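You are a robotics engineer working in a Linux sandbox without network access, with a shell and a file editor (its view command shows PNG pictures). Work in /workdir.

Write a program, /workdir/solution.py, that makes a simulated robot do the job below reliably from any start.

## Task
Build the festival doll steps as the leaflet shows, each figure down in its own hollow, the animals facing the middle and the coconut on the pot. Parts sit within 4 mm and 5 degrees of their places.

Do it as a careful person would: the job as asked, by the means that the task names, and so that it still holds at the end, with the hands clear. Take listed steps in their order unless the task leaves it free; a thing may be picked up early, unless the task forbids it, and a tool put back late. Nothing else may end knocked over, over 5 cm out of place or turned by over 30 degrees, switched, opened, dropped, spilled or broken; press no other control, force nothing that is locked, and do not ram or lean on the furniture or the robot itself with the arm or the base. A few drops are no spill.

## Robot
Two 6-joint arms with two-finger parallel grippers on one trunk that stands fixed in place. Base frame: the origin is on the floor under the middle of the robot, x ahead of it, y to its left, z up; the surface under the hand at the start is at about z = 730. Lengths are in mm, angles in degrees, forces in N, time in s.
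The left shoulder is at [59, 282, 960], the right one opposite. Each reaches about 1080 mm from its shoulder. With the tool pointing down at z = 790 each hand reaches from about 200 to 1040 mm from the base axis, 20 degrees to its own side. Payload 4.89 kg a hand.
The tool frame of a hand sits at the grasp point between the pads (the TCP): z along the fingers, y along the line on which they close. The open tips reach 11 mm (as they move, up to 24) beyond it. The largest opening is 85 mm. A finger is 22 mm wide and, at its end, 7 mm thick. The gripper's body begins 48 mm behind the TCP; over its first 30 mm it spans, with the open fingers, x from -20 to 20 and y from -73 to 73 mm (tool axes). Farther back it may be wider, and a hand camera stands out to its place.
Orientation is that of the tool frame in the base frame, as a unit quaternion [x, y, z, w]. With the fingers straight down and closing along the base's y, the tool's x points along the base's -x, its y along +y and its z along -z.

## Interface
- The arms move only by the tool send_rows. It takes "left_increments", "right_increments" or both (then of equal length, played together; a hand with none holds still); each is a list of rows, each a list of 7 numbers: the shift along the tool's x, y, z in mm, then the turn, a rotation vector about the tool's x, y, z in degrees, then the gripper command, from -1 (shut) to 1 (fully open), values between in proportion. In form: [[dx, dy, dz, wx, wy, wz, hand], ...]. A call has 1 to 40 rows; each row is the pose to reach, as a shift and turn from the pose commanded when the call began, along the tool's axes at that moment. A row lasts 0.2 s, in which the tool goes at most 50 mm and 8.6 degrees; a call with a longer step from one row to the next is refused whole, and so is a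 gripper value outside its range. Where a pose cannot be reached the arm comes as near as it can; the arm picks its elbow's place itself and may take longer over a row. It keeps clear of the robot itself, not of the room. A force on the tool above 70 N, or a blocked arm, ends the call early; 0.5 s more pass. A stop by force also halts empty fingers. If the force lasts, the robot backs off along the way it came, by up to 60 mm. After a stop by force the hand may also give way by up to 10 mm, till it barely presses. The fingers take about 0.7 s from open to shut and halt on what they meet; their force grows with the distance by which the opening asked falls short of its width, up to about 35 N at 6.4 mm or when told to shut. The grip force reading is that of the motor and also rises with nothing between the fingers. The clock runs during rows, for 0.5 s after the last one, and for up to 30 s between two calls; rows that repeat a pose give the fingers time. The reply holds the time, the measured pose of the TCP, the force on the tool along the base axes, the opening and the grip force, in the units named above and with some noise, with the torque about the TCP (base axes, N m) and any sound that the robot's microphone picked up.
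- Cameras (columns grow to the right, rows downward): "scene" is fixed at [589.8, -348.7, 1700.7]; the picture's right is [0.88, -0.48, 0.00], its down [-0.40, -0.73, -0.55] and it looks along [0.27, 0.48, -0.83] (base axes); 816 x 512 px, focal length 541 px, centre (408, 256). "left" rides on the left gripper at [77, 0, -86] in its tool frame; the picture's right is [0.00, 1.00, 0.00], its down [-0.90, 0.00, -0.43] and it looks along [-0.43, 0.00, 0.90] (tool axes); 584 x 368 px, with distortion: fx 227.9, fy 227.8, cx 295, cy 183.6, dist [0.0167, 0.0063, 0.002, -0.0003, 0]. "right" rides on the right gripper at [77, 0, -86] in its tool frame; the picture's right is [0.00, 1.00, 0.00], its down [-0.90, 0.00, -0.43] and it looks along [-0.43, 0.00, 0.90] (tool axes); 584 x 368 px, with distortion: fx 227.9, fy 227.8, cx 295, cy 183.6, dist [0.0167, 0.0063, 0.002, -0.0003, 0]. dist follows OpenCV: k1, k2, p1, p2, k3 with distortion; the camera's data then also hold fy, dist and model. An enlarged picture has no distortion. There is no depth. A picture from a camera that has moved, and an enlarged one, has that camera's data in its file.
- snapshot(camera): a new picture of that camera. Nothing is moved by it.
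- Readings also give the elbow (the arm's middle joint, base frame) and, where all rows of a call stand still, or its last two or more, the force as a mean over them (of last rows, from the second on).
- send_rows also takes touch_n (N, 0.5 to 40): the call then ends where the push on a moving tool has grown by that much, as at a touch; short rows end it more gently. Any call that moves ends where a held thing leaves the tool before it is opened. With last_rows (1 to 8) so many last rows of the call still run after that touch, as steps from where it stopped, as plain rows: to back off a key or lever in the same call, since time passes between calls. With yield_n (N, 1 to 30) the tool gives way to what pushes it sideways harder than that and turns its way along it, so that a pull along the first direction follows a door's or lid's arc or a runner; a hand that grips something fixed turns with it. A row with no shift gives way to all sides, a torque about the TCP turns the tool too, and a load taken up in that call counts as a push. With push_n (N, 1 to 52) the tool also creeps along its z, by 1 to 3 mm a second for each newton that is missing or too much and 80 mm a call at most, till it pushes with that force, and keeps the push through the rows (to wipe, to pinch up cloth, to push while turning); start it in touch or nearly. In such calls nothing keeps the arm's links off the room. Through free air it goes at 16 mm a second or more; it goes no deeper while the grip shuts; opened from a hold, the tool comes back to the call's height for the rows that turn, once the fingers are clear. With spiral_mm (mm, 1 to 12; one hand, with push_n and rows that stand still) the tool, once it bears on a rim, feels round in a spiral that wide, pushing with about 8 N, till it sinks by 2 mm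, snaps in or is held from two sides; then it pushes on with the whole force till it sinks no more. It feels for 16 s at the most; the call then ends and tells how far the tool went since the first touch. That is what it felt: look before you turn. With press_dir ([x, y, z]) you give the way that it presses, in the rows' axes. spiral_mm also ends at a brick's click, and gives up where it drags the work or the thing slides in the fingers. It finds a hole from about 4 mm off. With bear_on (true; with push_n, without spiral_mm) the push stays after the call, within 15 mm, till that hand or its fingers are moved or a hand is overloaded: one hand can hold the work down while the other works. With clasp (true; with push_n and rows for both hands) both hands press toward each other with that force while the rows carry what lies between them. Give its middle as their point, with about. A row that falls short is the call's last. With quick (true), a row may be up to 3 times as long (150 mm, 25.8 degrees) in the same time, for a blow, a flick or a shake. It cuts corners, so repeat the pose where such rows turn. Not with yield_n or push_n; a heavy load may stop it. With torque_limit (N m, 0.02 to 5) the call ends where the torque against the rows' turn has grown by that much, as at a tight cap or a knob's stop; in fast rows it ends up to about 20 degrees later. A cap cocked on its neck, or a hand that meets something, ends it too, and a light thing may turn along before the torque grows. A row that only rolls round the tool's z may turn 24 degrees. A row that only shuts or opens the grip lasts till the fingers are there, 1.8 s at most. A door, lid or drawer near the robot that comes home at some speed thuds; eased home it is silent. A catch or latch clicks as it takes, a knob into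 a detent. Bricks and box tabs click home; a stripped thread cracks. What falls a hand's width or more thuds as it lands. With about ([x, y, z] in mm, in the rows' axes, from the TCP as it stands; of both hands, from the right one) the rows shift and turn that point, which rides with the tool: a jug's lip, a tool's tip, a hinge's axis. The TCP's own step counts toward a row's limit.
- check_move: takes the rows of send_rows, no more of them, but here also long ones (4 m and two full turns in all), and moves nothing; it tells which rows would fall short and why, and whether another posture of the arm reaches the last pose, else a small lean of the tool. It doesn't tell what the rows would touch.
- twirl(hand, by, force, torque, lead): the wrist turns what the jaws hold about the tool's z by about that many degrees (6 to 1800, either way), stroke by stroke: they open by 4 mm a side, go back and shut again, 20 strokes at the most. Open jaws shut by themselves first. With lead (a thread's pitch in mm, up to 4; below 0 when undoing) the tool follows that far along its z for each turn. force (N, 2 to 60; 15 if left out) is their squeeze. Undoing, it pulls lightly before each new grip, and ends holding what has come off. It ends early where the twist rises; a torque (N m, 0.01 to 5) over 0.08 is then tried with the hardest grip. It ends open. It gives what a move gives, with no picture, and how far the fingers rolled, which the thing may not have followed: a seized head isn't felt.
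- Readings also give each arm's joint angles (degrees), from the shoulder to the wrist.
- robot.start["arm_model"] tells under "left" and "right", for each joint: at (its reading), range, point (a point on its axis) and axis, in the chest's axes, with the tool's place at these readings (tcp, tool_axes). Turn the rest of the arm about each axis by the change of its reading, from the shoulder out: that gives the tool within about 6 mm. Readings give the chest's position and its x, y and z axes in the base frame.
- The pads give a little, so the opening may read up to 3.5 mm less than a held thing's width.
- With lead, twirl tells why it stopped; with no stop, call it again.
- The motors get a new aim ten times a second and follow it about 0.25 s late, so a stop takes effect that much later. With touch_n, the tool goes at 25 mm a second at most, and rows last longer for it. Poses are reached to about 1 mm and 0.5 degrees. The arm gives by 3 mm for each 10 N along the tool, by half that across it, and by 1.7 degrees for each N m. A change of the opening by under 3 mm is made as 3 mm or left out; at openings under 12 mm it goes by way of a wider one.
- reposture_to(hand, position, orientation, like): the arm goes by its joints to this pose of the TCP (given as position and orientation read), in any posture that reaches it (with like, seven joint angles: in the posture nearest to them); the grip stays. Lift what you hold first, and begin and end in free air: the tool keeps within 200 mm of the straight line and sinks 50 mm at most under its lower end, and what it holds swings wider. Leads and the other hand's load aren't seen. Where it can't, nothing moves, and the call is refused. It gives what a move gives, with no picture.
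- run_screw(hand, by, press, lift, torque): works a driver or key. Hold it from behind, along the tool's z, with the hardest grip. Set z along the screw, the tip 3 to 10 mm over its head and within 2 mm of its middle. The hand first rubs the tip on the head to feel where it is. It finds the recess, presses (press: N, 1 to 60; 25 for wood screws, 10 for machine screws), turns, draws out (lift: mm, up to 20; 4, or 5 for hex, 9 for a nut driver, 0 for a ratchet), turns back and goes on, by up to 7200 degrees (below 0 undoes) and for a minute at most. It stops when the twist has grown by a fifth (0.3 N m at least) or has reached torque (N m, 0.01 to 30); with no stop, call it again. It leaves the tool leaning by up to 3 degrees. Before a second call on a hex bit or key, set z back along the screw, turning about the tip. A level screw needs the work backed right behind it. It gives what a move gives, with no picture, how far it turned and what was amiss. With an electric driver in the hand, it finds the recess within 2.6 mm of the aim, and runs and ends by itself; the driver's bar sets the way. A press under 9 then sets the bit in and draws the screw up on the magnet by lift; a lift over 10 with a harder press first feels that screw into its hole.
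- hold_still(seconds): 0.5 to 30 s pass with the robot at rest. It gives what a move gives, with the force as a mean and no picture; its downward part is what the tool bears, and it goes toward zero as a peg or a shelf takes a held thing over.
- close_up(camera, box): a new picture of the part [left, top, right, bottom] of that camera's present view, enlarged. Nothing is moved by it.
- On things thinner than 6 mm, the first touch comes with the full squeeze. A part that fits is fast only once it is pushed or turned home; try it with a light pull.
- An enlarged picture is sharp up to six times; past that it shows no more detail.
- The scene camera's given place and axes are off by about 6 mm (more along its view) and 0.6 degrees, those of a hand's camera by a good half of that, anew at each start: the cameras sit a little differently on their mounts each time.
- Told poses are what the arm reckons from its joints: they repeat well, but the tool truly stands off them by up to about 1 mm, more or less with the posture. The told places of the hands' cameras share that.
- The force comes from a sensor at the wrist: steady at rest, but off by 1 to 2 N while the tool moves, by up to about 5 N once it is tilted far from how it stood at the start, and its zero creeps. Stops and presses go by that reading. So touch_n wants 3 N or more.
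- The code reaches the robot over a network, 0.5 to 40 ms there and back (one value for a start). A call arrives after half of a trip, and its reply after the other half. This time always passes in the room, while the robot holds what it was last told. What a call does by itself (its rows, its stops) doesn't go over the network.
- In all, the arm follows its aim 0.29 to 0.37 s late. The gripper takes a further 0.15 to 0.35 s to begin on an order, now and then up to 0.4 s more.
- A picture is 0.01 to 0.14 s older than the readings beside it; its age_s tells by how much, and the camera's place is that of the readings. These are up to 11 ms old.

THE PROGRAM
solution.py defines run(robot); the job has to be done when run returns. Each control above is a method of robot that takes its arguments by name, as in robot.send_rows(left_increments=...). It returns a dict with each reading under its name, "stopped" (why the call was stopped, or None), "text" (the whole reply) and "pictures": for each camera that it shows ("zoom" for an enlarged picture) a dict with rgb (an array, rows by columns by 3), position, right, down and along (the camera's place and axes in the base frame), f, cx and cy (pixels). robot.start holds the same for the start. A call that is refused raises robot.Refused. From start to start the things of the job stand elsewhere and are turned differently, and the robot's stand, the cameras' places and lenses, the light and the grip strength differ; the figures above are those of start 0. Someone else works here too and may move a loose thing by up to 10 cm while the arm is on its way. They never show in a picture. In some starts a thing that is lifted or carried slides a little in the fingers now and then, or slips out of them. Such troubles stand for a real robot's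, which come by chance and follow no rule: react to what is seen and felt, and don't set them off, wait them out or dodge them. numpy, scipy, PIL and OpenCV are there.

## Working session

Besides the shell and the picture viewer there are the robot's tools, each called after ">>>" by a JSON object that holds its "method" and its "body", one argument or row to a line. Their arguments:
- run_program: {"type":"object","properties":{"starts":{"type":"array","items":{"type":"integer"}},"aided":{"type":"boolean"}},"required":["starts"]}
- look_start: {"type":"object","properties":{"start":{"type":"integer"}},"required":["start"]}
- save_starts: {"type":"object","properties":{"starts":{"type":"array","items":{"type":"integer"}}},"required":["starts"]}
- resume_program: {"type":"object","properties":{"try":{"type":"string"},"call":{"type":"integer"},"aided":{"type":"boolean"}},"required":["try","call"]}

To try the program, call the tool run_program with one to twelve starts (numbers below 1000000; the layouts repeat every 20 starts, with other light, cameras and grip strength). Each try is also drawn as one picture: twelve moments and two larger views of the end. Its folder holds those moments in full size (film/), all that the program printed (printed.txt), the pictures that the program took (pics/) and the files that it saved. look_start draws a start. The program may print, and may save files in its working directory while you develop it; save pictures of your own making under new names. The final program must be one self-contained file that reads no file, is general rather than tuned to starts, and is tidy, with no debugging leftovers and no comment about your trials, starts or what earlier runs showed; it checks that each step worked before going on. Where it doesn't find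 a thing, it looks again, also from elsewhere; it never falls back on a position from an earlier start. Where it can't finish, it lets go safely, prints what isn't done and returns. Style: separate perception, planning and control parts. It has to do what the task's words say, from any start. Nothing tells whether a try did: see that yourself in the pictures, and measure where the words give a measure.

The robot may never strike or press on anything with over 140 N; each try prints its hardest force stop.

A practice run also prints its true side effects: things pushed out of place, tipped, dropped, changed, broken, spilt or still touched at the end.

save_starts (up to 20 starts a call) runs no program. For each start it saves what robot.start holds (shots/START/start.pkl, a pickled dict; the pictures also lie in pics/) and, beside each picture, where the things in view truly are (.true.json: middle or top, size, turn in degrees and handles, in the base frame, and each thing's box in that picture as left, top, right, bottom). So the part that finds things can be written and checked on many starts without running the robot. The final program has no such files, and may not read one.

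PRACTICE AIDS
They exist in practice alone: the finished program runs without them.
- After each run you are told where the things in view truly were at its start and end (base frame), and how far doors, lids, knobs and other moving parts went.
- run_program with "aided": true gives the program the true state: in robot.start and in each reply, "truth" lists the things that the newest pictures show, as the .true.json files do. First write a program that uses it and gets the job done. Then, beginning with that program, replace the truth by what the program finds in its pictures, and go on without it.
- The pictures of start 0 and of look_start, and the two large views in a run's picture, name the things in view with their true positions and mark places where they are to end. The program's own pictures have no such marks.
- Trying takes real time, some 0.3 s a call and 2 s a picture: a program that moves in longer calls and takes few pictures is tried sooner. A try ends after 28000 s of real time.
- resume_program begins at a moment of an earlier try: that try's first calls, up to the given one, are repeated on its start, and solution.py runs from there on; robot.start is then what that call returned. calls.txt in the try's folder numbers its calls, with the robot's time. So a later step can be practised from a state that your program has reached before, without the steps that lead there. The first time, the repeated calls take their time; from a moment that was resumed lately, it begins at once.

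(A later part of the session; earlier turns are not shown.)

```bash
cd /workdir; cat src/f_planning.py src/g_control.py
```

```text
# =============================================================================
# Planning
# =============================================================================

RELEASE_GAP = 5.0
LIFT = 22.0
TRAVEL_ROOM = 18.0
ROOMY, NARROW = 0.08, 0.035
SWEEP = np.array([1.3, 1.3, 0.9, 0.45, 0.35, 0.2])  # cm that the hand sweeps for a degree of each joint
FOLDED = np.array([-20, -5, 112, 105, 90, 0])
DETOUR = 25.0
HAND_OVERS = np.array([shift(*point) @ turn(Z, yaw) @ turn(X, tilt) @ turn(Y, pitch)
                       for point in ((760, -60, 900), (720, 0, 950), (760, 0, 1010), (700, 100, 1040))
                       for yaw in range(0, 360, 30) for tilt in range(0, 360, 45) for pitch in (0, 45, -45, 90, -90)])


@dataclass(eq=False)
class Grasp:
    """The tool's pose in the frame of a thing, the width there, how far back the fingers are clear of it,
    how much wider they may open, and how often the thing held so would not go into its place."""
    pose: np.ndarray
    width: float
    back: float
    cost: float
    play: float
    setbacks: int = 0


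@functools.cache
def grasps_of(kind):
    found = []
    for pinch in kind.pinches:
        fingers = gripper_points(round(pinch.width + 3))
        for tilt, roll, depth, yaw in itertools.product(pinch.tilts, (0, 180), pinch.depths, pinch.turns):
            pose = shift(*pinch.point) @ pinch.lie @ aimed(yaw, tilt, roll) @ shift(0, 0, depth - fingertip(pinch.width))
            if tilt == 0 and roll or not pinch.in_recess and kind.shape.gap(carry(pose, fingers)).min() < 0:
                continue
            local = carry(inverse(pose), kind.shape.edge_points)
            back = np.clip(fingertip(pinch.width) - local[np.abs(local[:, 0]) < 16, 2].min() + 14, 36, 70)
            cost = pinch.cost + (tilt / pinch.tilting) ** 2 + roll / 360 + pinch.depths.index(depth)
            found.append(Grasp(pose, pinch.width, back, cost, pinch.play))
    return found


def aimed(azimuth, tilt, roll):
    """The tool pointing down, tilted toward the azimuth and rolled."""
    return turn(Z, azimuth) @ turn(Y, -tilt) @ TOOL_DOWN @ turn(Z, roll)


def looking_at(target, distance, azimuth, tilt, roll):
    """The tool's pose at which its camera has the target just clear of the fingers."""
    return shift(*target) @ aimed(azimuth, tilt, roll) @ shift(*-carry(CAMERA_ON_TOOL, distance * unit((0, -0.1, 1))))


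def hover_shift(kind, base_pose):
    """From a thing's seat to where it waits for a look."""
    return (kind.entry + 12) * Z + (11 * base_pose[:3, 1] if kind is SIDE else -9 * base_pose[:3, 0])


class Room:
    """Obstacles, and how near an arm comes to them."""

    def __init__(self, parts):
        self.parts = parts
        corners = [carry(pose, solids.corners) for solids, pose in parts]
        self.bounds = [(c.min(0), c.max(0)) for c in corners]

    def gaps(self, points, limit):
        gaps = np.full(len(points), limit, np.float32)
        low, high = points.min(0) - limit, points.max(0) + limit
        x, y, z = np.ascontiguousarray(points.T)
        for (solids, pose), (a, b) in zip(self.parts, self.bounds):
            if (a < high).all() and (b > low).all():
                near = np.flatnonzero((z < b[2] + limit) & (y > a[1] - limit) & (y < b[1] + limit) & (x > a[0] - limit) & (x < b[0] + limit))
                for some in np.split(near, np.arange(20000, len(near), 20000)) if len(near) else ():
                    gaps[some] = np.minimum(gaps[some], solids.gap(carry(inverse(pose), points[some])))
        return gaps

    def clearance(self, arm, joints, points, limit):
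        """For each row of joint angles, the least gap to the links and to the given points of the tool frame."""
        tools = arm.tool(joints).astype(np.float32)
        swept = np.asarray(points, np.float32) @ tools[:, :3, :3].transpose(0, 2, 1) + tools[:, None, :3, 3]
        centres, radii = arm.balls(joints)
        links = self.gaps(centres.reshape(-1, 3), limit + radii.max()).reshape(len(tools), -1) - radii
        return np.minimum(self.gaps(swept.reshape(-1, 3), limit).reshape(len(tools), -1).min(1), links.min(1))

    def blocks_sight(self, eyes, target):
        blocked = np.zeros(len(eyes), bool)
        for solids, pose in self.parts:
            blocked |= solids.hides(carry(inverse(pose), eyes), carry(inverse(pose), target))
        return blocked


def cheaper(*options):
    return min(options, key=lambda option: option[0])


def join_ways(outs, backs, is_free):
    """Grows ways from both ends, mostly toward a folded arm, till two of them can be joined."""
    rng = np.random.default_rng(0)
    for order in (1, -1) * 500:
        ways, others = (outs, backs)[::order]
        way = ways[rng.integers(len(ways))]
        via = way[-1] + (FOLDED - way[-1]) * np.maximum(rng.uniform(-1, 1, 6), 0) * rng.integers(2) + rng.normal(0, 3, 6)
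        if (via > Arm.LOWEST).all() and (via < Arm.HIGHEST).all() and is_free(way[-1], via):
            ways.append(way + [via])
            other = min(others, key=lambda other: np.abs(other[-1] - via) @ SWEEP)
            if is_free(via, other[-1]):
                return (ways[-1] + other[::-1])[::order]
    return None


def body_of(hand, joints=None):
    """An arm with its hand, as obstacles."""
    joints = hand.joints if joints is None else joints
    return [(hand.arm.solids(joints), np.eye(4)), (gripper(round(max(hand.width, hand.opening))), hand.arm.tool(joints)[0])]


def load_points(kind, grasp):
    return carry(inverse(grasp.pose), np.vstack([kind.shape.edge_points[::4], kind.shape.face_points[::6]]))


class Planner:
    """Chooses hands, grasps, places to look from and ways through the room."""

    def __init__(self, hands, world):
        self.hands, self.world = hands, world
        self.failures = collections.Counter()

    def other(self, hand):
        return next(other for other in self.hands.values() if other is not hand)

    def swept_points(self, hand):
        widths = {round(hand.width)} | (set() if hand.load else {round(hand.opening)})
        points = [gripper_points(width)[::2] for width in widths]
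        return np.vstack(points + ([load_points(hand.load.kind, hand.grasp)] if hand.load else []))

    def route(self, hand, target, widening):
        """Joint angles of the corners of a free way to a pose, or None.
        The gap asked for grows by `widening` for each mm away from the ends."""
        arm, points = hand.arm, self.swept_points(hand)
        room = Room(self.world.obstacles([hand.load]) + body_of(self.other(hand)))
        (start, goal), reachable = arm.solve([hand.pose, target])
        room_at = room.clearance(arm, [start, goal], points, TRAVEL_ROOM)
        if not reachable[1] or room_at[1] < -1:
            return None

        def is_free(a, b):
            joints = np.linspace(a, b, int(np.abs(b - a) @ SWEEP) + 2)
            tools = arm.tool(joints)
            needed = np.full(len(joints), TRAVEL_ROOM - 0.5)
            for end, gap in zip((hand.pose, target), room_at):
                needed = np.minimum(needed, min(gap - 0.1 / widening, 6) + widening * np.linalg.norm(tools[:, :3, 3] - end[:3, 3], axis=1))
            return all((room.clearance(arm, joints[k::4], points, TRAVEL_ROOM) >= needed[k::4]).all() for k in range(min(4, len(joints))))

        def exits(joints, pose):
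            raised = joints + np.outer((3, 6, 10, 15), (0, -1, 0, -1, 0, 0))
            straight, fine = arm.solve([way for d in (40, 90) for way in (shift(0, 0, d) @ pose, pose @ shift(0, 0, -d))])
            ways = [[joints, via] for via in [*raised, *straight[fine]] if is_free(joints, via)]
            higher = [way + [via] for way in ways for via in way[-1] + np.outer((8, 16), (0, -1, 0.4, -0.6, 0, 0)) if is_free(way[-1], via)]
            return [[joints]] + ways + higher

        def effort(way):
            return np.max(np.abs(np.diff(way, axis=0)) * (3, 3, 2, 1, 1, 1), axis=1).sum() + 10 * len(way)

        if is_free(start, goal):
            return [start, goal]
        outs, backs = exits(start, hand.pose), exits(goal, target)
        for out, back in sorted(itertools.product(outs, backs), key=lambda pair: effort(pair[0] + pair[1][::-1])):
            if is_free(out[-1], back[-1]):
                return out + back[::-1]
        return join_ways(outs, backs, is_free) if widening < ROOMY else None

    def any_route(self, hand, target):
        return self.route(hand, target, ROOMY) or self.route(hand, target, NARROW)

    def viewpoint(self, hand, target, wishes):
        """The first of the wished (distance, azimuth, tilt, roll) from which the hand can look at the target."""
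        room = Room(self.world.obstacles([hand.load]) + (body_of(self.other(hand)) if self.other(hand).load else []))
        for wish in wishes:
            pose = looking_at(target, *wish)
            joints, reachable = hand.arm.solve(pose)
            if reachable[0] and joints[0, 2] > 18 and room.clearance(hand.arm, joints, gripper_points(85), 20)[0] > 15:
                return pose
        return None

    def is_clear(self, hand, pose, thing, width):
        """Whether the hand can take this pose at this opening and meet nothing but the thing."""
        joints, reachable = hand.arm.solve(pose)
        return reachable[0] and Room(self.world.obstacles([thing])).clearance(hand.arm, joints, gripper_points(round(width)), 2)[0] > -1

    def station_costs(self, arm, kind, poses, grasps, rise, room):
        """The cost of taking or leaving a thing at each of the poses (rows) by each of the grasps (columns)."""
        tools = (np.array(poses)[:, None] @ np.array([grasp.pose for grasp in grasps])).reshape(-1, 4, 4)
        widths, backs = np.tile([(round(grasp.width + RELEASE_GAP), grasp.back) for grasp in grasps], (len(poses), 1)).T
        _, first, copies = np.unique(np.c_[(tools.reshape(-1, 16) * 20 + 0.013).round(), widths], axis=0, return_index=True, return_inverse=True)
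        tools, widths, backs = tools[first], widths[first], backs[first]
        stops = np.tile(tools, (4, 1, 1, 1))
        stops[1, :, :3, 3] += rise
        stops[2:, :, :3, 3] -= np.multiply.outer((0.4, 1.0), backs[:, None] * tools[:, :3, 2])
        joints, reachable = arm.solve(stops)
        strain = arm.strain(joints).reshape(4, -1).max(0)
        joints = joints.reshape(4, -1, 6)
        alive = reachable.reshape(4, -1).all(0) & (np.ptp(joints, axis=0).max(1) < 40)
        gaps = np.full(len(tools), 8.0)
        for (stop, stride), width in itertools.product([(joints[0], 12)] + [(stop, 1) for stop in joints], np.unique(widths)):
            some = np.flatnonzero(alive & (widths == width))
            if len(some):
                gaps[some] = np.minimum(gaps[some], room.clearance(arm, stop[some], gripper_points(int(width))[::stride], 8))
                alive &= gaps > 1.2
        costs = np.where(alive, strain + ((8 - gaps) / 2.5) ** 2, np.inf)
        if np.ptp(np.array(poses)[:, :3, 3], axis=0).max() < 1:
            eyes = (stops[1] @ CAMERA_ON_TOOL)[alive, :3, 3]
            costs[alive] += 4 * room.blocks_sight(eyes, carry(poses[0], kind.shape.middle) + rise)
        return costs[copies.ravel()].reshape(len(poses), -1)

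    def seat_costs(self, hand, place, grasps, without):
        rise = hover_shift(place.kind, self.world.base.pose)
        return self.station_costs(hand.arm, place.kind, self.world.seats(place), grasps, rise, Room(self.world.obstacles(without)))

    def own_costs(self, hand, thing, grasps):
        return np.array([grasp.cost + 10 * self.failures[hand, thing, grasp] for grasp in grasps])

    def take_costs(self, hand, thing, grasps):
        room = Room(self.world.obstacles([thing]))
        return self.station_costs(hand.arm, thing.kind, [thing.pose], grasps, LIFT * Z, room)[0] + self.own_costs(hand, thing, grasps)

    def turning_costs(self, place, thing):
        """For each seat, a cost of turning the thing round to it."""
        return np.array([apart(seat, thing.pose)[1] / (200 if thing.kind.is_figure else 40) for seat in self.world.seats(place)])

    def picks(self, things, limit=np.inf):
        """The ways to take one of the things, as (cost, hand, thing, grasp), the cheapest first."""
        options = []
        for hand, thing in itertools.product(self.hands.values(), things):
            grasps = [grasp for grasp in grasps_of(thing.kind) if grasp.cost < limit]
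            options += [(cost, hand, thing, grasp) for grasp, cost in zip(grasps, self.take_costs(hand, thing, grasps)) if np.isfinite(cost)]
        return sorted(options, key=lambda option: option[0])

    def choose_pick(self, place, things):
        """The hand, thing and grasp that lead to the place best: straight, by a hand-over or by setting it down."""
        best = np.inf, None
        for limit, enough in ((5, 10), (np.inf, DETOUR)):
            options = self.picks(things, limit)
            for (hand, thing), group in itertools.groupby(sorted(options, key=lambda o: (o[1].name, id(o[2]))), lambda o: o[1:3]):
                costs, _, _, grasps = zip(*group)
                costs = (self.seat_costs(hand, place, grasps, [thing]).T + self.turning_costs(place, thing)).min(1) + costs
                best = cheaper(best, (costs.min() + 1.5 * (hand.name == "right"), (hand, thing, grasps[costs.argmin()])))
            if best[0] < enough:
                return best[1]
        onward = functools.cache(lambda thing: self.onward_costs(place, thing))
        for cost, hand, thing, grasp in options[:3] + options[3::len(options) // 12 + 1]:
            if cost + 10 < best[0]:
                best = cheaper(best, (cost + 10 + self.choose_regrasp(hand, thing, grasp, onward(thing))[0], (hand, thing, grasp)))
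                if best[0] < cost + 10 + DETOUR:
                    break
        return best[1]

    def choose_clearing(self, things):
        """The hand, thing and grasp by which one of the things can be set aside, or None."""
        for thing in things:
            for _, hand, _, grasp in self.picks([thing])[:30:6]:
                if np.isfinite(self.choose_spot(hand, thing, grasp)[0]):
                    return hand, thing, grasp
        return None

    def choose_seat(self, hand, place):
        """The cost of the seat that the hand reaches best with the thing as it holds it, and that seat."""
        costs = self.seat_costs(hand, place, [hand.grasp], [hand.load])[:, 0]
        best = np.argmin(costs + self.turning_costs(place, hand.load))
        return costs[best], self.world.seats(place)[best]

    def onward_costs(self, place, thing):
        """For each hand and grasp, the cost of going on to the place; a figure may do so by yet another grasp."""
        grasps = grasps_of(place.kind)
        detours = np.array([DETOUR + 2 * grasp.cost if thing.kind.is_figure else np.inf for grasp in grasps])
        return {hand: np.minimum(self.seat_costs(hand, place, grasps, [thing]).min(0), detours + 5 * (hand.name == "right"))
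                + self.own_costs(hand, thing, grasps) for hand in self.hands.values()}

    def choose_regrasp(self, hand, thing, grasp, onward):
        """The cost of the best change of grasp, the thing's pose for it and, for a hand-over, the other hand's grasp."""
        best = np.inf, None, None
        if thing.kind.is_figure or thing.kind is TREAD:
            best = *self.choose_spot(hand, thing, grasp, onward), None
        if best[0] > DETOUR or lean(best[1]) > 1:
            best = cheaper(best, self.choose_hand_over(hand, thing, grasp, onward[self.other(hand)]))
        if not thing.kind.is_figure and best[0] == np.inf:
            costs = self.own_costs(self.other(hand), thing, grasps_of(thing.kind))
            best = self.choose_hand_over(hand, thing, grasp, costs + DETOUR, onward[hand])
        return best

    def choose_spot(self, hand, thing, grasp, onward=None):
        """The cost and the pose of the best free spot on a tray for setting the thing down and going on from there."""
        room, kind, grasps = Room(self.world.obstacles([thing])), thing.kind, grasps_of(thing.kind)
        trays = self.world.all(BOARD_TRAY, FIGURE_TRAY)
        crowd = Room(self.world.parts([thing] + trays) + self.world.fixtures[1:])
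        rests = [min((rest @ spin for spin in kind.spins), key=lambda pose: (pose @ grasp.pose)[2, 2]) for rest in kind.rests]
        rests = [rest for rest in rests if (rest @ grasp.pose)[2, 2] < -0.15]
        spots = [carry(tray.pose, grid(tray.kind.shape.high * Z, 120 * X, 105 * Y, 30)) for tray in trays]
        spots = [some[np.argsort(np.abs(some[:, 1] - 200) / 30 + np.abs(some[:, 0] - 730) / 10 - crowd.gaps(some + 5 * Z, 80))[:20:4]] for some in spots]
        best = np.inf, None
        for rank, (spot, rest) in enumerate(itertools.product(np.stack(spots, axis=1).reshape(-1, 3), rests)):
            poses = [shift(*spot) @ turn(Z, yaw) @ shift(*-carry(rest, kind.shape.middle) * (1, 1, 0)) @ rest for yaw in range(0, 360, 30)]
            poses = [pose for pose in poses if crowd.gaps(carry(pose, kind.shape.face_points[::4]), 20).min() > 12]
            if not poses:
                continue
            costs = self.station_costs(hand.arm, kind, poses, [grasp], LIFT * Z, room)[:, 0] / 2 + 12 * (lean(rest) > 1)
            if onward and np.isfinite(costs).any():
                tools = rest @ np.array([grasp.pose for grasp in grasps])
                usable = (tools[:, 2, 2] < -0.5) & (np.abs(tools[:, 2, 1]) < 0.3)
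                costs += np.min([(self.station_costs(taker.arm, kind, poses, [grasps[k] for k in good], LIFT * Z, room) / 2 + after[good]).min(1)
                                 for taker, after in onward.items() for good in [np.argsort(after + 999 * ~usable)[:16]]], axis=0)
            best = cheaper(best, (costs.min(), poses[costs.argmin()]))
            if best[0] < 8 + 4 * rank / len(rests):
                break
        return best

    def choose_hand_over(self, giver, thing, grasp, onward, returned=None):
        """The cost of the best hand-over, the thing's pose in the air for it, and the other hand's grasp.
        Where the giver's own onward costs are given, the thing has to be handed back."""
        taker, grasps = self.other(giver), grasps_of(thing.kind)
        room = Room(self.world.obstacles([thing]))
        held_by, least_gap = gripper(round(grasp.width + 2 * RELEASE_GAP)), 6 if thing.kind.is_figure else 15
        points = np.vstack([gripper_points(round(grasp.width)), load_points(thing.kind, grasp)])
        poses = HAND_OVERS @ shift(*-thing.kind.shape.middle)
        giving, reachable = giver.arm.solve(poses @ grasp.pose)
        poses, giving = poses[reachable], giving[reachable]
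        ease = giver.arm.strain(giving) + poses[:, 2, 3] / 100 - 2 * poses[:, 2, 2] + (poses @ grasp.pose)[:, 2, 2]
        for k in np.argsort(onward)[:400]:
            second = grasps[k]
            fingers = gripper_points(round(second.width + 2 * RELEASE_GAP))
            if onward[k] == np.inf or not len(poses):
                break
            if held_by.gap(carry(inverse(grasp.pose) @ second.pose, fingers)).min() < least_gap or \
                    returned is not None and self.choose_hand_over(taker, thing, second, returned)[0] == np.inf:
                continue
            taking, reachable = taker.arm.solve(poses @ second.pose)
            before, ready = taker.arm.solve(poses @ second.pose @ shift(0, 0, -second.back))
            costs = np.where(reachable & ready & (np.abs(taking - before).max(1) < 30), ease + taker.arm.strain(taking), np.inf)
            for j in [j for j in np.argsort(costs)[:10] if costs[j] < 20]:
                giving_room, taking_room = (Room(room.parts + body_of(*other)[:1]) for other in ((taker, taking[j]), (giver, giving[j])))
                if giving_room.clearance(giver.arm, giving[j], points, 25)[0] > 20 and \
                        taking_room.clearance(taker.arm, [taking[j], before[j]], fingers, 30).min() > 25:
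                    return onward[k], poses[j], second
        return np.inf, None, None

    def opening_for(self, hand, thing, grasp):
        """As wide an opening for taking the thing as its neighbours allow."""
        room = Room(self.world.obstacles([thing]))
        joints = hand.arm.solve(thing.pose @ grasp.pose)[0]
        gaps = {extra: room.clearance(hand.arm, joints, gripper_points(round(grasp.width + extra)), 8)[0] for extra in (16, 12, 8)}
        extra = max(gaps, key=lambda extra: min(gaps[extra] + 0.01 * extra, extra / 2))
        return min(grasp.width + min(extra, grasp.play), FULL_OPENING)

    def base_shift(self):
        """The pull on the base, often none, that lets the arch be fetched past the sides and put on them."""
        world, grasps = self.world, grasps_of(ARCH)
        base, arch = world.base, world.all(ARCH)[0]
        left, right, behind = (world.seat(place) for place in world.places[:3])
        options = []
        for distance in (0, 15, 25, 35, 44, 70, 95, 120, 145):
            pull = shift(*-distance * base.pose[:3, 0])
            if distance and Room(world.parts(world.stand)).gaps(carry(pull @ base.pose, BASE.shape.edge_points), 10).min() < 4:
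                break
            room = Room(world.obstacles([base, arch] + world.all(SIDE)) + [(SIDE.shape, pull @ left), (SIDE.shape, pull @ right)])
            cost = sum(min(99, *(self.station_costs(hand.arm, ARCH, [pose], grasps, rise, room).min() for hand in self.hands.values()))
                       for pose, rise in ((arch.pose, LIFT * Z), (pull @ behind, hover_shift(ARCH, base.pose))))
            options.append((cost + 2 * (distance > 0) + 15 * (distance > 50) + distance / 30, distance))
        return -min(options)[1] * base.pose[:3, 0]


# =============================================================================
# Control
# =============================================================================

class Trouble(Exception):
    """A step did not go as planned."""


class Lost(Trouble):
    """A thing is not where it was thought to be."""

    def __init__(self, thing, why):
        super().__init__(f"the {thing.kind.name} {why}")
        self.thing = thing


class Hand:
    """Moves one arm and its gripper, and knows what they hold."""

    def __init__(self, robot, name):
        self.robot, self.name, self.arm = robot, name, Arm(name)
        self.opening = FULL_OPENING
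        self.load = self.grasp = None
        self.read(robot.start)
        self.aim = self.pose

    @property
    def pads(self):
        """The frame between the pads, with y along the line of closing and z as nearly down as can be."""
        return self.pose @ shift(0, 0, 12) @ turn(Y, np.degrees(np.arctan2(-self.pose[2, 0], -self.pose[2, 2])))

    def read(self, reply):
        self.pose = frame(Rotation.from_quat(reply[f"{self.name}_orientation"]).as_matrix(), reply[f"{self.name}_position"])
        self.joints = np.delete(reply[f"{self.name}_joint angles"], 2)
        self.width = reply[f"{self.name}_width"]
        if self.load:
            self.load.pose = self.pose @ inverse(self.grasp.pose)

    def send(self, poses, rest=2, **guards):
        """Goes through the poses and rests for so many rows; tells whether nothing stopped it."""
        grip = float(np.clip(2 * self.opening / FULL_OPENING - 1, -1, 1))
        rows = [[*map(float, untwist(inverse(self.aim) @ pose)), grip] for pose in list(poses) + list(poses[-1:]) * rest]
        reply = self.robot.send_rows(**{f"{self.name}_increments": rows}, **guards)
        self.read(reply)
        arrived = not reply["stopped"] and apart(self.pose, poses[-1])[0] < 5
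        if arrived:
            self.aim = between(poses[-1], self.pose, 0.35 if rest else 0)
        else:
            way = [between(a, b, share) for a, b in zip([self.aim] + poses, poses) for share in np.linspace(0, 1, 12)]
            nearest = min(way, key=lambda pose: sum(apart(pose, self.pose)))
            self.aim = nearest if max(apart(nearest, self.pose)) < 2 else self.pose
        if self.load and self.width < self.grasp.width - 4:
            self.check_grip()
        return arrived

    def check_grip(self):
        """Lets the fingers settle, and makes sure that something is still between them."""
        self.read(self.robot.hold_still(seconds=0.8))
        self.grasp.width = self.width
        if self.width < 3:
            thing, self.load = self.load, None
            raise Lost(thing, "slipped out of the fingers")

    def travel(self, corners):
        """Follows straight lines in the joint angles, slowly near their ends."""
        poses = []
        for a, b in zip(corners, corners[1:]):
            fine = self.arm.tool(np.linspace(a, b, 40))
            lengths = [max(distance / 45, angle / 7.7) for distance, angle in map(apart, fine, fine[1:])]
            done = np.r_[0, np.cumsum(lengths)]
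            count = int(np.ceil(done[-1] + 1.4))
            speeds = np.minimum(1, 0.45 * (1 + np.minimum(np.arange(count), np.arange(count)[::-1])))
            shares = np.interp(np.cumsum(speeds) / speeds.sum() * done[-1], done, np.linspace(0, 1, 40))
            poses += list(self.arm.tool(a + shares[:, None] * (b - a)))
        while poses:
            count = next((k for k, pose in enumerate(poses[:37]) if apart(self.aim, pose)[1] > 165), min(37, len(poses)))
            some, poses = poses[:count], poses[count:]
            if not self.send(some, 0 if poses else 2):
                raise Trouble(f"the {self.name} arm was held up on its way")

    def slide(self, *legs, rest=0, **guards):
        """Goes straight to the pose of each leg, by steps of at most its length; tells whether it got there."""
        poses = [self.aim]
        for target, step in legs:
            distance, angle = apart(poses[-1], target)
            count = int(np.clip(np.ceil(max(distance / step, angle / 4)), 1, 24))
            poses += [between(poses[-1], target, (k + 1) / count) for k in range(count)]
        return self.send(poses[1:], rest, **guards)

    def set_opening(self, opening):
        self.opening = opening
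        self.send([self.aim], 0)

    def close_on(self, thing, grasp):
        """Shuts the fingers; tells whether they hold something of the right width."""
        self.set_opening(0)
        if not -4.5 < self.width - grasp.width < 2.5:
            return False
        self.load, self.grasp = thing, replace(grasp, width=self.width)
        self.regard(thing.pose)
        return True

    def regard(self, pose):
        """Takes the held thing to be at this pose."""
        self.load.pose, self.grasp.pose = pose, inverse(pose) @ self.pose

    def let_go(self, gap=RELEASE_GAP):
        """Opens a little and draws the fingers back."""
        self.load = None
        self.set_opening(np.clip(self.width + min(gap + 0.5, self.grasp.play + 0.6), 14, FULL_OPENING))
        self.slide((self.aim @ shift(0, 0, -16), 8), (self.aim @ shift(0, 0, -self.grasp.back), 16), rest=1)
```

```bash
cd /workdir; cat src/b_models.py
```

```text
# =============================================================================
# Models of the things, each in a frame of its own with z up from its underside
# =============================================================================

TABLE_Z = 730.0
TRAY_Z = 738.0
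BASE_HEIGHT = 18.0
TREAD_HEIGHT = 11.0
GROOVE_X, GROOVE_Y, GROOVE_DEPTH = 24.5, 98.0, 13.0
HOLLOW_RADIUS, HOLLOW_PITCH, HOLLOW_DEPTH = 17.7, 60.0, 6.0
BASE_HOLLOW_X = -92.5
SIDE_STEPS = ((-63.0, 44.0), (-11.0, 84.0), (41.0, 124.0))
APRON_SEAT = (-77.0, 13.5)
ARCH_SEAT = (74.0, 98.0)
COCONUT_SEAT = 28.5
ALL_ROUND = tuple(range(0, 360, 20))


def hollow_rims(x, z):
    return [loop(level(circle(x, k * HOLLOW_PITCH, HOLLOW_RADIUS, 32), z)) for k in (-1, 0, 1)]


def oval(x, z, rx, rz, corners=16):
    return circle(0, 0, 1, corners) * (rx, rz) + (x, z)


def ball(x, y, z, radius):
    a = np.radians(np.arange(-75, 76, 30))
    return lathe(np.c_[radius * np.cos(a), radius * np.sin(a)], 12) + (x, y, z)


def foot(colour):
    return colour, lathe([(15.8, 0), (16.45, 0.8), (16.45, 7.2), (15.8, 8)])


def crosswise(outline):
    """A 7 mm board that faces along x."""
    return carry(turn(Z, 90), prism(outline, 7))


def notched_foot(depth, height):
    """The lower part of a board with two notches that straddle the sides."""
    end = [(116, 0), (104.2, 0), (102.7, 1.5), (102.7, height), (116, height)]
    bridge = [(102.7, depth), (93.3, depth), (93.3, height), (102.7, height)]
    middle = [(-91.8, 0), (91.8, 0), (93.3, 1.5), (93.3, height), (-93.3, height), (-93.3, 1.5)]
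    return [end, bridge, middle] + [[(-y, z) for y, z in part] for part in (end, bridge)]


def base_shape():
    grooves = [loop(level(rectangle(GROOVE_X, s * GROOVE_Y, 175.3, 8.9), BASE_HEIGHT)) for s in (-1, 1)]
    return Shape([("pale", box(-122.5, 122.5, -120, 120, 0, BASE_HEIGHT))],
                 grooves + hollow_rims(BASE_HOLLOW_X, BASE_HEIGHT), spacing=3, tolerance=0.1)


def tread_shape():
    holes = [loop(level(rectangle(0, s * GROOVE_Y, 15.55, 9.5), TREAD_HEIGHT)) for s in (-1, 1)]
    return Shape([("teal", box(-25, 25, -116, 116, 0, TREAD_HEIGHT))], holes + hollow_rims(0, TREAD_HEIGHT), spacing=2.5, tolerance=0.1)


def side_shape():
    outlines = [[(-87, 0), (-80.85, 0), (-80.85, 42.5), (-82.4, 44), (-87, 44)],
                [(-80.85, 0), (-73.15, 0), (-73.15, 29), (-80.85, 29)],
                [(-73.15, 0), (-36, 0), (-36, 44), (-71.6, 44), (-73.15, 42.5)],
                [(-36, 0), (16, 0), (16, 84), (-36, 84)],
                [(16, 0), (70.15, 0), (70.15, 122.5), (68.6, 124), (16, 124)],
                [(70.15, 0), (77.85, 0), (77.85, 111), (70.15, 111)],
                [(77.85, 0), (87, 0), (87, 124), (79.4, 124), (77.85, 122.5)]]
    tabs = [np.vstack([box(x - 7, x + 7, -4, 4, z, z + 6.5), box(x - 5, x + 5, -2, 2, z + 6.5, z + 9.5)]) for x, z in SIDE_STEPS]
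    return Shape([("wood", p) for p in [prism(o, 8) for o in outlines] + tabs], spacing=2.5, tolerance=0.1)


def apron_shape():
    return Shape([("red", crosswise(o)) for o in notched_foot(15.5, 29)], spacing=2.5, tolerance=0.1)


ARCH_BANDS = (("blue", 72.0, 59.5), ("yellow", 83.5, 68.0), ("red", 102.3, 81.5))
ARCH_BANDS_Z = 22.0


def arch_shape():
    a = np.radians(np.arange(0, 181, 12))
    bow = np.c_[116 * np.cos(a), 30 + 85.5 * np.sin(a)]
    a = np.radians(np.arange(0, 181, 4))
    lines = [np.c_[np.full(len(a), -3.5), ry * np.cos(a), ARCH_BANDS_Z + rz * np.sin(a)] for _, ry, rz in ARCH_BANDS]

    def paint(points, normals, colours):
        for colour, ry, rz in ARCH_BANDS[::-1]:
            inside = np.hypot(points[:, 1] / ry, (points[:, 2] - ARCH_BANDS_Z) / rz) < 1
            colours[inside & (normals[:, 0] < -0.9)] = colour
        return colours

    return Shape([("yellow", crosswise(o)) for o in notched_foot(13, 30) + [bow]], lines, paint, spacing=3)


def parrot_shape():
    return Shape([
        foot("red"),
        ("gold", box(-3, 3, -3, 3, 8, 16)),
        ("green", prism([(-7, 16.5), (3.3, 16.5), (10.3, 25.5), (9.8, 39.3), (-2.2, 39.3), (-8, 25)], 13.8)),
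        ("green", prism([(-8.5, 20), (2.5, 23.3), (4, 33.7), (-2.5, 34.2)], 14.8)),
        ("green", prism([(-23, 12), (-23, 15.5), (-8.3, 25.8), (-6, 19.5)], 7.5)),
        ("green", prism(oval(5.9, 44.1, 8, 8), 11.8)),
        ("red", prism([(12, 47.5), (16.5, 45.5), (18.7, 40), (17, 39.5), (12, 40)], 5.7))])


def elephant_shape():
    return Shape([
        foot("yellow"),
        ("grey", box(-13, -6.5, -6.4, 6.4, 8, 22)), ("grey", box(2, 8.4, -6.4, 6.4, 8, 22)),
        ("grey", prism(oval(-3, 31, 16.8, 12.2), 15.4)),
        ("red", box(-11.5, 3, -8.2, 8.2, 26.5, 43.5)),
        ("grey", prism(oval(13.9, 37.2, 9.1, 9.1), 13.7)),
        ("pink", prism(oval(9.8, 36.4, 4.3, 6.4), 17.6)),
        ("grey", prism([(17.5, 30), (22.5, 34), (23.2, 15), (20.2, 15)], 6.5))])


def cow_shape():
    return Shape([
        foot("green"),
        ("white", box(-13.3, -8.3, -6, 6, 8, 22)), ("white", box(4.3, 9.3, -6, 6, 8, 22)),
        ("white", prism(oval(-3, 28, 17, 9), 13.8)),
        ("orange", box(-11.8, -2.3, -7.5, 7.5, 23, 37.3)),
        ("white", prism(oval(3, 36.2, 5.2, 4.9), 11)),
        ("white", prism([(8.5, 35), (10.5, 44), (16, 44), (23.5, 35), (22, 30.7), (14, 30.7)], 11.2)),
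        ("red", prism([(10.5, 44), (14, 44), (11.2, 54), (10.8, 54)], 8))])


def tower_shape():
    tiers = [(colour, np.vstack([box(-a, a, -a, a, z, z), box(-b, b, -b, b, z + 10.25, z + 10.25)]))
             for k, colour in enumerate(("orange", "white", "orange", "white"))
             for z, a, b in [(8 + 10.25 * k, 11.9 - 1.4 * k, 11 - 1.4 * k)]]
    return Shape([foot("red")] + tiers + [("gold", lathe([(4.2, 49), (5, 52), (1, 59)], 12))])


def drum_shape():
    return Shape([
        foot("yellow"),
        ("blue", lathe([(12, 8), (16, 19.7), (16, 32), (12.3, 43.7)])),
        ("white", lathe([(12.6, 43.7), (12.6, 45.7)])),
        ("dark", lathe([(5.2, 45.7), (5.2, 46.1)], 16))])


def lamp_shape():
    return Shape([
        foot("gold"),
        ("gold", lathe([(12, 8), (4, 14)])),
        ("gold", lathe([(4, 14), (4, 26)], 16)),
        ("gold", lathe([(4, 25.5), (13, 29), (13, 39)])),
        ("gold", lathe([(3, 39), (3.5, 45), (1, 51)], 12))])


def pot_shape():
    return Shape([
        foot("gold"),
        ("gold", lathe([(13.5, 8), (20, 14), (20, 24), (18, 27), (13, 31)])),
        ("gold", lathe([(13, 31), (16, 37)]))], [loop(level(circle(0, 0, 11.5), 37))])


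def coconut_shape():
    return Shape([
        ("brown", lathe([(9, 0), (9, 7.5)])),
        ("green", lathe([(13.5, 7.5), (14.2, 14)])),
        ("brown", lathe([(13.3, 12), (13.3, 19), (12.1, 21), (2.3, 32)])),
        ("brown", lathe([(5.9, 25.7), (2, 35)], 16))])


def basket_shape():
    fruit = [("orange", ball(x, y, 30.3, 5.7)) for x, y in circle(0, 0, 8, 6)]
    return Shape([
        foot("purple"),
        ("purple", lathe([(10.5, 8), (16, 15), (16, 27)])),
        ("yellow", ball(0, 0, 38.3, 6))] + fruit)


def tray_shape(width):
    return Shape([("beige", box(-165, 165, -width / 2, width / 2, 0, TRAY_Z - TABLE_Z))], spacing=5, tolerance=0.6)


def leaflet_shape():
    return Shape([("white", carry(turn(Y, 29), box(0, 2, -213, 213, 0, 306)))], spacing=7, tolerance=2.0)


def blocks_shape(thickness):
    """The small blocks between which a board stands on its tray."""
    return Solids([box(-thickness / 2 - 10, thickness / 2 + 10, y - 9, y + 9, 0, 13) for y in (-62, 62)])


@dataclass
class Pinch:
    """Where the pads may close on a thing: about a point, with the tips so deep past it. In axes that are
    turned by `lie`, the line of closing is turned from y about z, and the tool is tilted from z about that line.
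    A tilt of `tilting` adds one to the cost; `play` is how much wider than the thing the fingers may open."""
    point: tuple
    width: float
    depths: tuple
    turns: tuple = (0, 180)
    tilts: tuple = tuple(range(0, 131, 10))
    cost: float = 0.0
    lie: np.ndarray = field(default_factory=lambda: np.eye(4))
    tilting: float = 35.0
    play: float = 16.0
    in_recess: bool = False


def fallen(points, width, depth, normal, closing, **more):
    """The pinches for a board that has fallen over, and lies with the normal up or down."""
    return [Pinch(point, width, (depth, depth - 3), tilts=(0, 15), cost=10, lie=frame(np.c_[np.cross(closing, up), closing, up]), **more)
            for point in points for up in (normal, -normal)]


def toppled(height, x=0.0):
    """The pinches that only serve to move a figure that lies on its side: across its foot, and from end to end."""
    return [Pinch((0, 0, 4), 32.9, (4,), ALL_ROUND, (70, 90, 110, 130, 160), cost=9),
            Pinch((x, 0, height / 2), height, (3, 1, -2), tilts=tuple(range(0, 181, 15)), cost=18, lie=turn(X, 90), tilting=np.inf)]


@dataclass(eq=False)
class Kind:
    """A sort of thing. `fold` counts the turns about z that leave it alike (0: round); `entry` is how
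    far it sinks at its place; `blocks` is how its blocks on the tray are turned; `swivel` is how far
    it may be turned from facing the robot."""
    name: str
    shape: Shape
    fold: int
    count: int = 1
    entry: float = HOLLOW_DEPTH
    pinches: tuple = ()
    blocks: float = None
    swivel: float = 180.0

    @property
    def is_figure(self):
        return self.shape.radius < 60

    @property
    def spins(self):
        return [turn(Z, yaw) for yaw in np.arange(0, 360, 360 / (self.fold or len(ALL_ROUND)))]

    def rests(self):
        """The likely poses of such a thing after a fall onto a level top, upright first."""
        hulls, corners = self.shape.hulls, self.shape.corners
        centre = np.average([hull.points[hull.vertices].mean(0) for hull in hulls], axis=0, weights=[hull.volume for hull in hulls])
        faces = ConvexHull(corners).equations
        heights = -faces @ np.r_[centre, 1]
        tipped = unit(level(circle(0, 0, 0.12, 12), 1))
        poses = [np.eye(4)]
        for face, height in sorted(zip(faces, heights), key=lambda entry: entry[1]):
            pose = frame(Rotation.align_vectors([-Z], [face[:3]])[0].as_matrix(), -face[3] * Z)
            steady = ((centre - corners) @ pose[:3, :3].T @ tipped.T).max(0).min() > height + 0.01
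            if steady and all((other @ spin)[2, :3] @ pose[2, :3] < 0.95 for other in poses for spin in self.spins):
                poses.append(pose)
        return poses[:5]


IN_HOLLOWS = dict(width=31.6, depths=(5.5,), tilts=(0,), in_recess=True)
UP_TO_LEVEL = tuple(range(0, 91, 10))

BASE = Kind("base", base_shape(), 1, swivel=90, pinches=[Pinch((BASE_HOLLOW_X, y, BASE_HEIGHT), **IN_HOLLOWS) for y in (30, -30)])
SIDE = Kind("side", side_shape(), 1, 2, GROOVE_DEPTH, blocks=90, pinches=[
    *(Pinch((x, 0, z), 8, (14, 4), tilts=UP_TO_LEVEL, cost=cost) for x, z, cost in ((-8, 70, 0), (35, 108, 0.5), (65, 105, 1), (-55, 30, 2))),
    *fallen([(51.5, 0, 100)], 71, 2.3, Y, X), *fallen([(-63, 0, 26.7)], 53.5, 2.3, Y, Z)])
APRON = Kind("apron", apron_shape(), 2, 1, 30.5, blocks=0, pinches=[
    *(Pinch((0, y, 20), 7, (12, 4), (90, 270), UP_TO_LEVEL, abs(y) / 30) for y in (0, -35, 35)),
    *fallen([(0, y, 14.5) for y in (-65, 0, 65)], 29, 1.8, X, Z)])
ARCH = Kind("arch", arch_shape(), 1, 1, 26, blocks=0, pinches=[
    *(Pinch((0, 100 * np.cos(a), 30 + 70 * np.sin(a)), 7, (14, 5), (90, 270), UP_TO_LEVEL, abs(np.cos(a)))
      for a in np.radians(np.arange(15, 166, 15))),
    *fallen([(0, y, 0) for y in (-109.35, 109.35)], 13.3, 1.8, X, Y, play=2.4, in_recess=True)])
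TREAD = Kind("tread", tread_shape(), 2, 3, 9.5, [
    Pinch((0, 0, 5.5), 50, (4.4,), (90, 270), (0,)), *(Pinch((0, y, TREAD_HEIGHT), cost=9, **IN_HOLLOWS) for y in (30, -30)),
    *fallen([(0, y, 5.5) for y in (-70, 0, 70)], 50, 3.8, Z, X), *fallen([(0, y, 5.5) for y in (-30, 30)], 11, -6, X, Z)])
PARROT = Kind("parrot", parrot_shape(), 1, 2, pinches=[
    Pinch((0, 0, 30), 14.8, (6,)), Pinch((1, 0, 37), 13.8, (5.5, 3), cost=1),
    Pinch((7.4, 0, 39.3), 21.4, (11, 4, 1, -2), (90, 270), cost=2, lie=turn(Y, 16)), *toppled(52, 3)])
ELEPHANT = Kind("elephant", elephant_shape(), 1, 2, pinches=[
    Pinch((-6, 0, 33), 16.4, (8, 4)), Pinch((1.6, 0, 31), 43.2, (8, 4, 1, -2), (90, 270), cost=2), *toppled(43.5, -5)])
COW = Kind("cow", cow_shape(), 1, 2, pinches=[
    Pinch((-6, 0, 29), 15, (6,)), Pinch((-8, 0, 33), 15, (5, 3), tilts=(20, 30, 40, 44, 60), cost=1),
    Pinch((1.8, 0, 31.2), 44.4, (8, 4, 1, -2), (90, 270), cost=4, lie=turn(Y, -10)), *toppled(41, -4)])
TOWER = Kind("tower", tower_shape(), 4, pinches=[Pinch((0, 0, 28), 21, (6, 2), (0, 90, 180, 270)), *toppled(59)])
DRUM = Kind("drum", drum_shape(), 0, pinches=[Pinch((0, 0, 26), 32, (9, 4), ALL_ROUND), *toppled(46)])
POT = Kind("pot", pot_shape(), 0, pinches=[Pinch((0, 0, 20), 39.5, (7, 4), ALL_ROUND), *toppled(37)[1:]])
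LAMP = Kind("lamp", lamp_shape(), 0, 2, pinches=[Pinch((0, 0, 34), 26, (11, 5), ALL_ROUND), *toppled(51)])
BASKET = Kind("basket", basket_shape(), 6, pinches=[Pinch((0, 0, 21), 32, (8, 4), tuple(range(0, 360, 15))), *toppled(44)])
COCONUT = Kind("coconut", coconut_shape(), 0, 1, 8, [Pinch((0, 0, 15), 26.6, (5, 3), ALL_ROUND), *toppled(35)[1:]])
BOARD_TRAY = Kind("tray of boards", tray_shape(270), 2)
FIGURE_TRAY = Kind("tray of figures", tray_shape(300), 2)
LEAFLET = Kind("leaflet", leaflet_shape(), 1, swivel=60)

KEPT_ON = {BOARD_TRAY: (TREAD, APRON, SIDE),
           FIGURE_TRAY: (ARCH, POT, LAMP, DRUM, BASKET, TOWER, ELEPHANT, PARROT, COW, COCONUT)}
PARTS = sum(KEPT_ON.values(), ())


@dataclass(eq=False)
class Place:
    """Where a thing belongs: its pose on the place that bears it, or on the base."""
    name: str
    kind: Kind
    offset: np.ndarray
    bearer: "Place" = None
    thing: "Thing" = None


def leaflet_places():
    """The places in the order of the leaflet's steps."""
    floor = BASE_HEIGHT - GROOVE_DEPTH
    places = [Place(f"{name} side", SIDE, shift(GROOVE_X, y, floor)) for name, y in (("left", GROOVE_Y), ("right", -GROOVE_Y))]
    places += [Place(kind.name, kind, shift(GROOVE_X + x, 0, floor + z)) for kind, (x, z) in ((ARCH, ARCH_SEAT), (APRON, APRON_SEAT))]
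    low, middle, top = (Place(f"{name} tread", TREAD, shift(GROOVE_X + x, 0, floor + z))
                        for name, (x, z) in zip(("low", "middle", "top"), SIDE_STEPS))
    places += [low, middle, top]
    for tread, centre, flank in ((top, POT, PARROT), (middle, TOWER, ELEPHANT), (low, DRUM, COW), (None, BASKET, LAMP)):
        row = shift(0, 0, TREAD_HEIGHT - HOLLOW_DEPTH) if tread else shift(BASE_HOLLOW_X, 0, BASE_HEIGHT - HOLLOW_DEPTH)
        inner = Place(centre.name, centre, row, tread)
        places += [inner] + [Place(f"{name} {flank.name}", flank, row @ shift(0, s * HOLLOW_PITCH) @ turn(Z, -90 * s), tread)
                             for name, s in (("left", 1), ("right", -1))]
        if centre is POT:
            places.append(Place("coconut", COCONUT, shift(0, 0, COCONUT_SEAT), inner))
    return places
```

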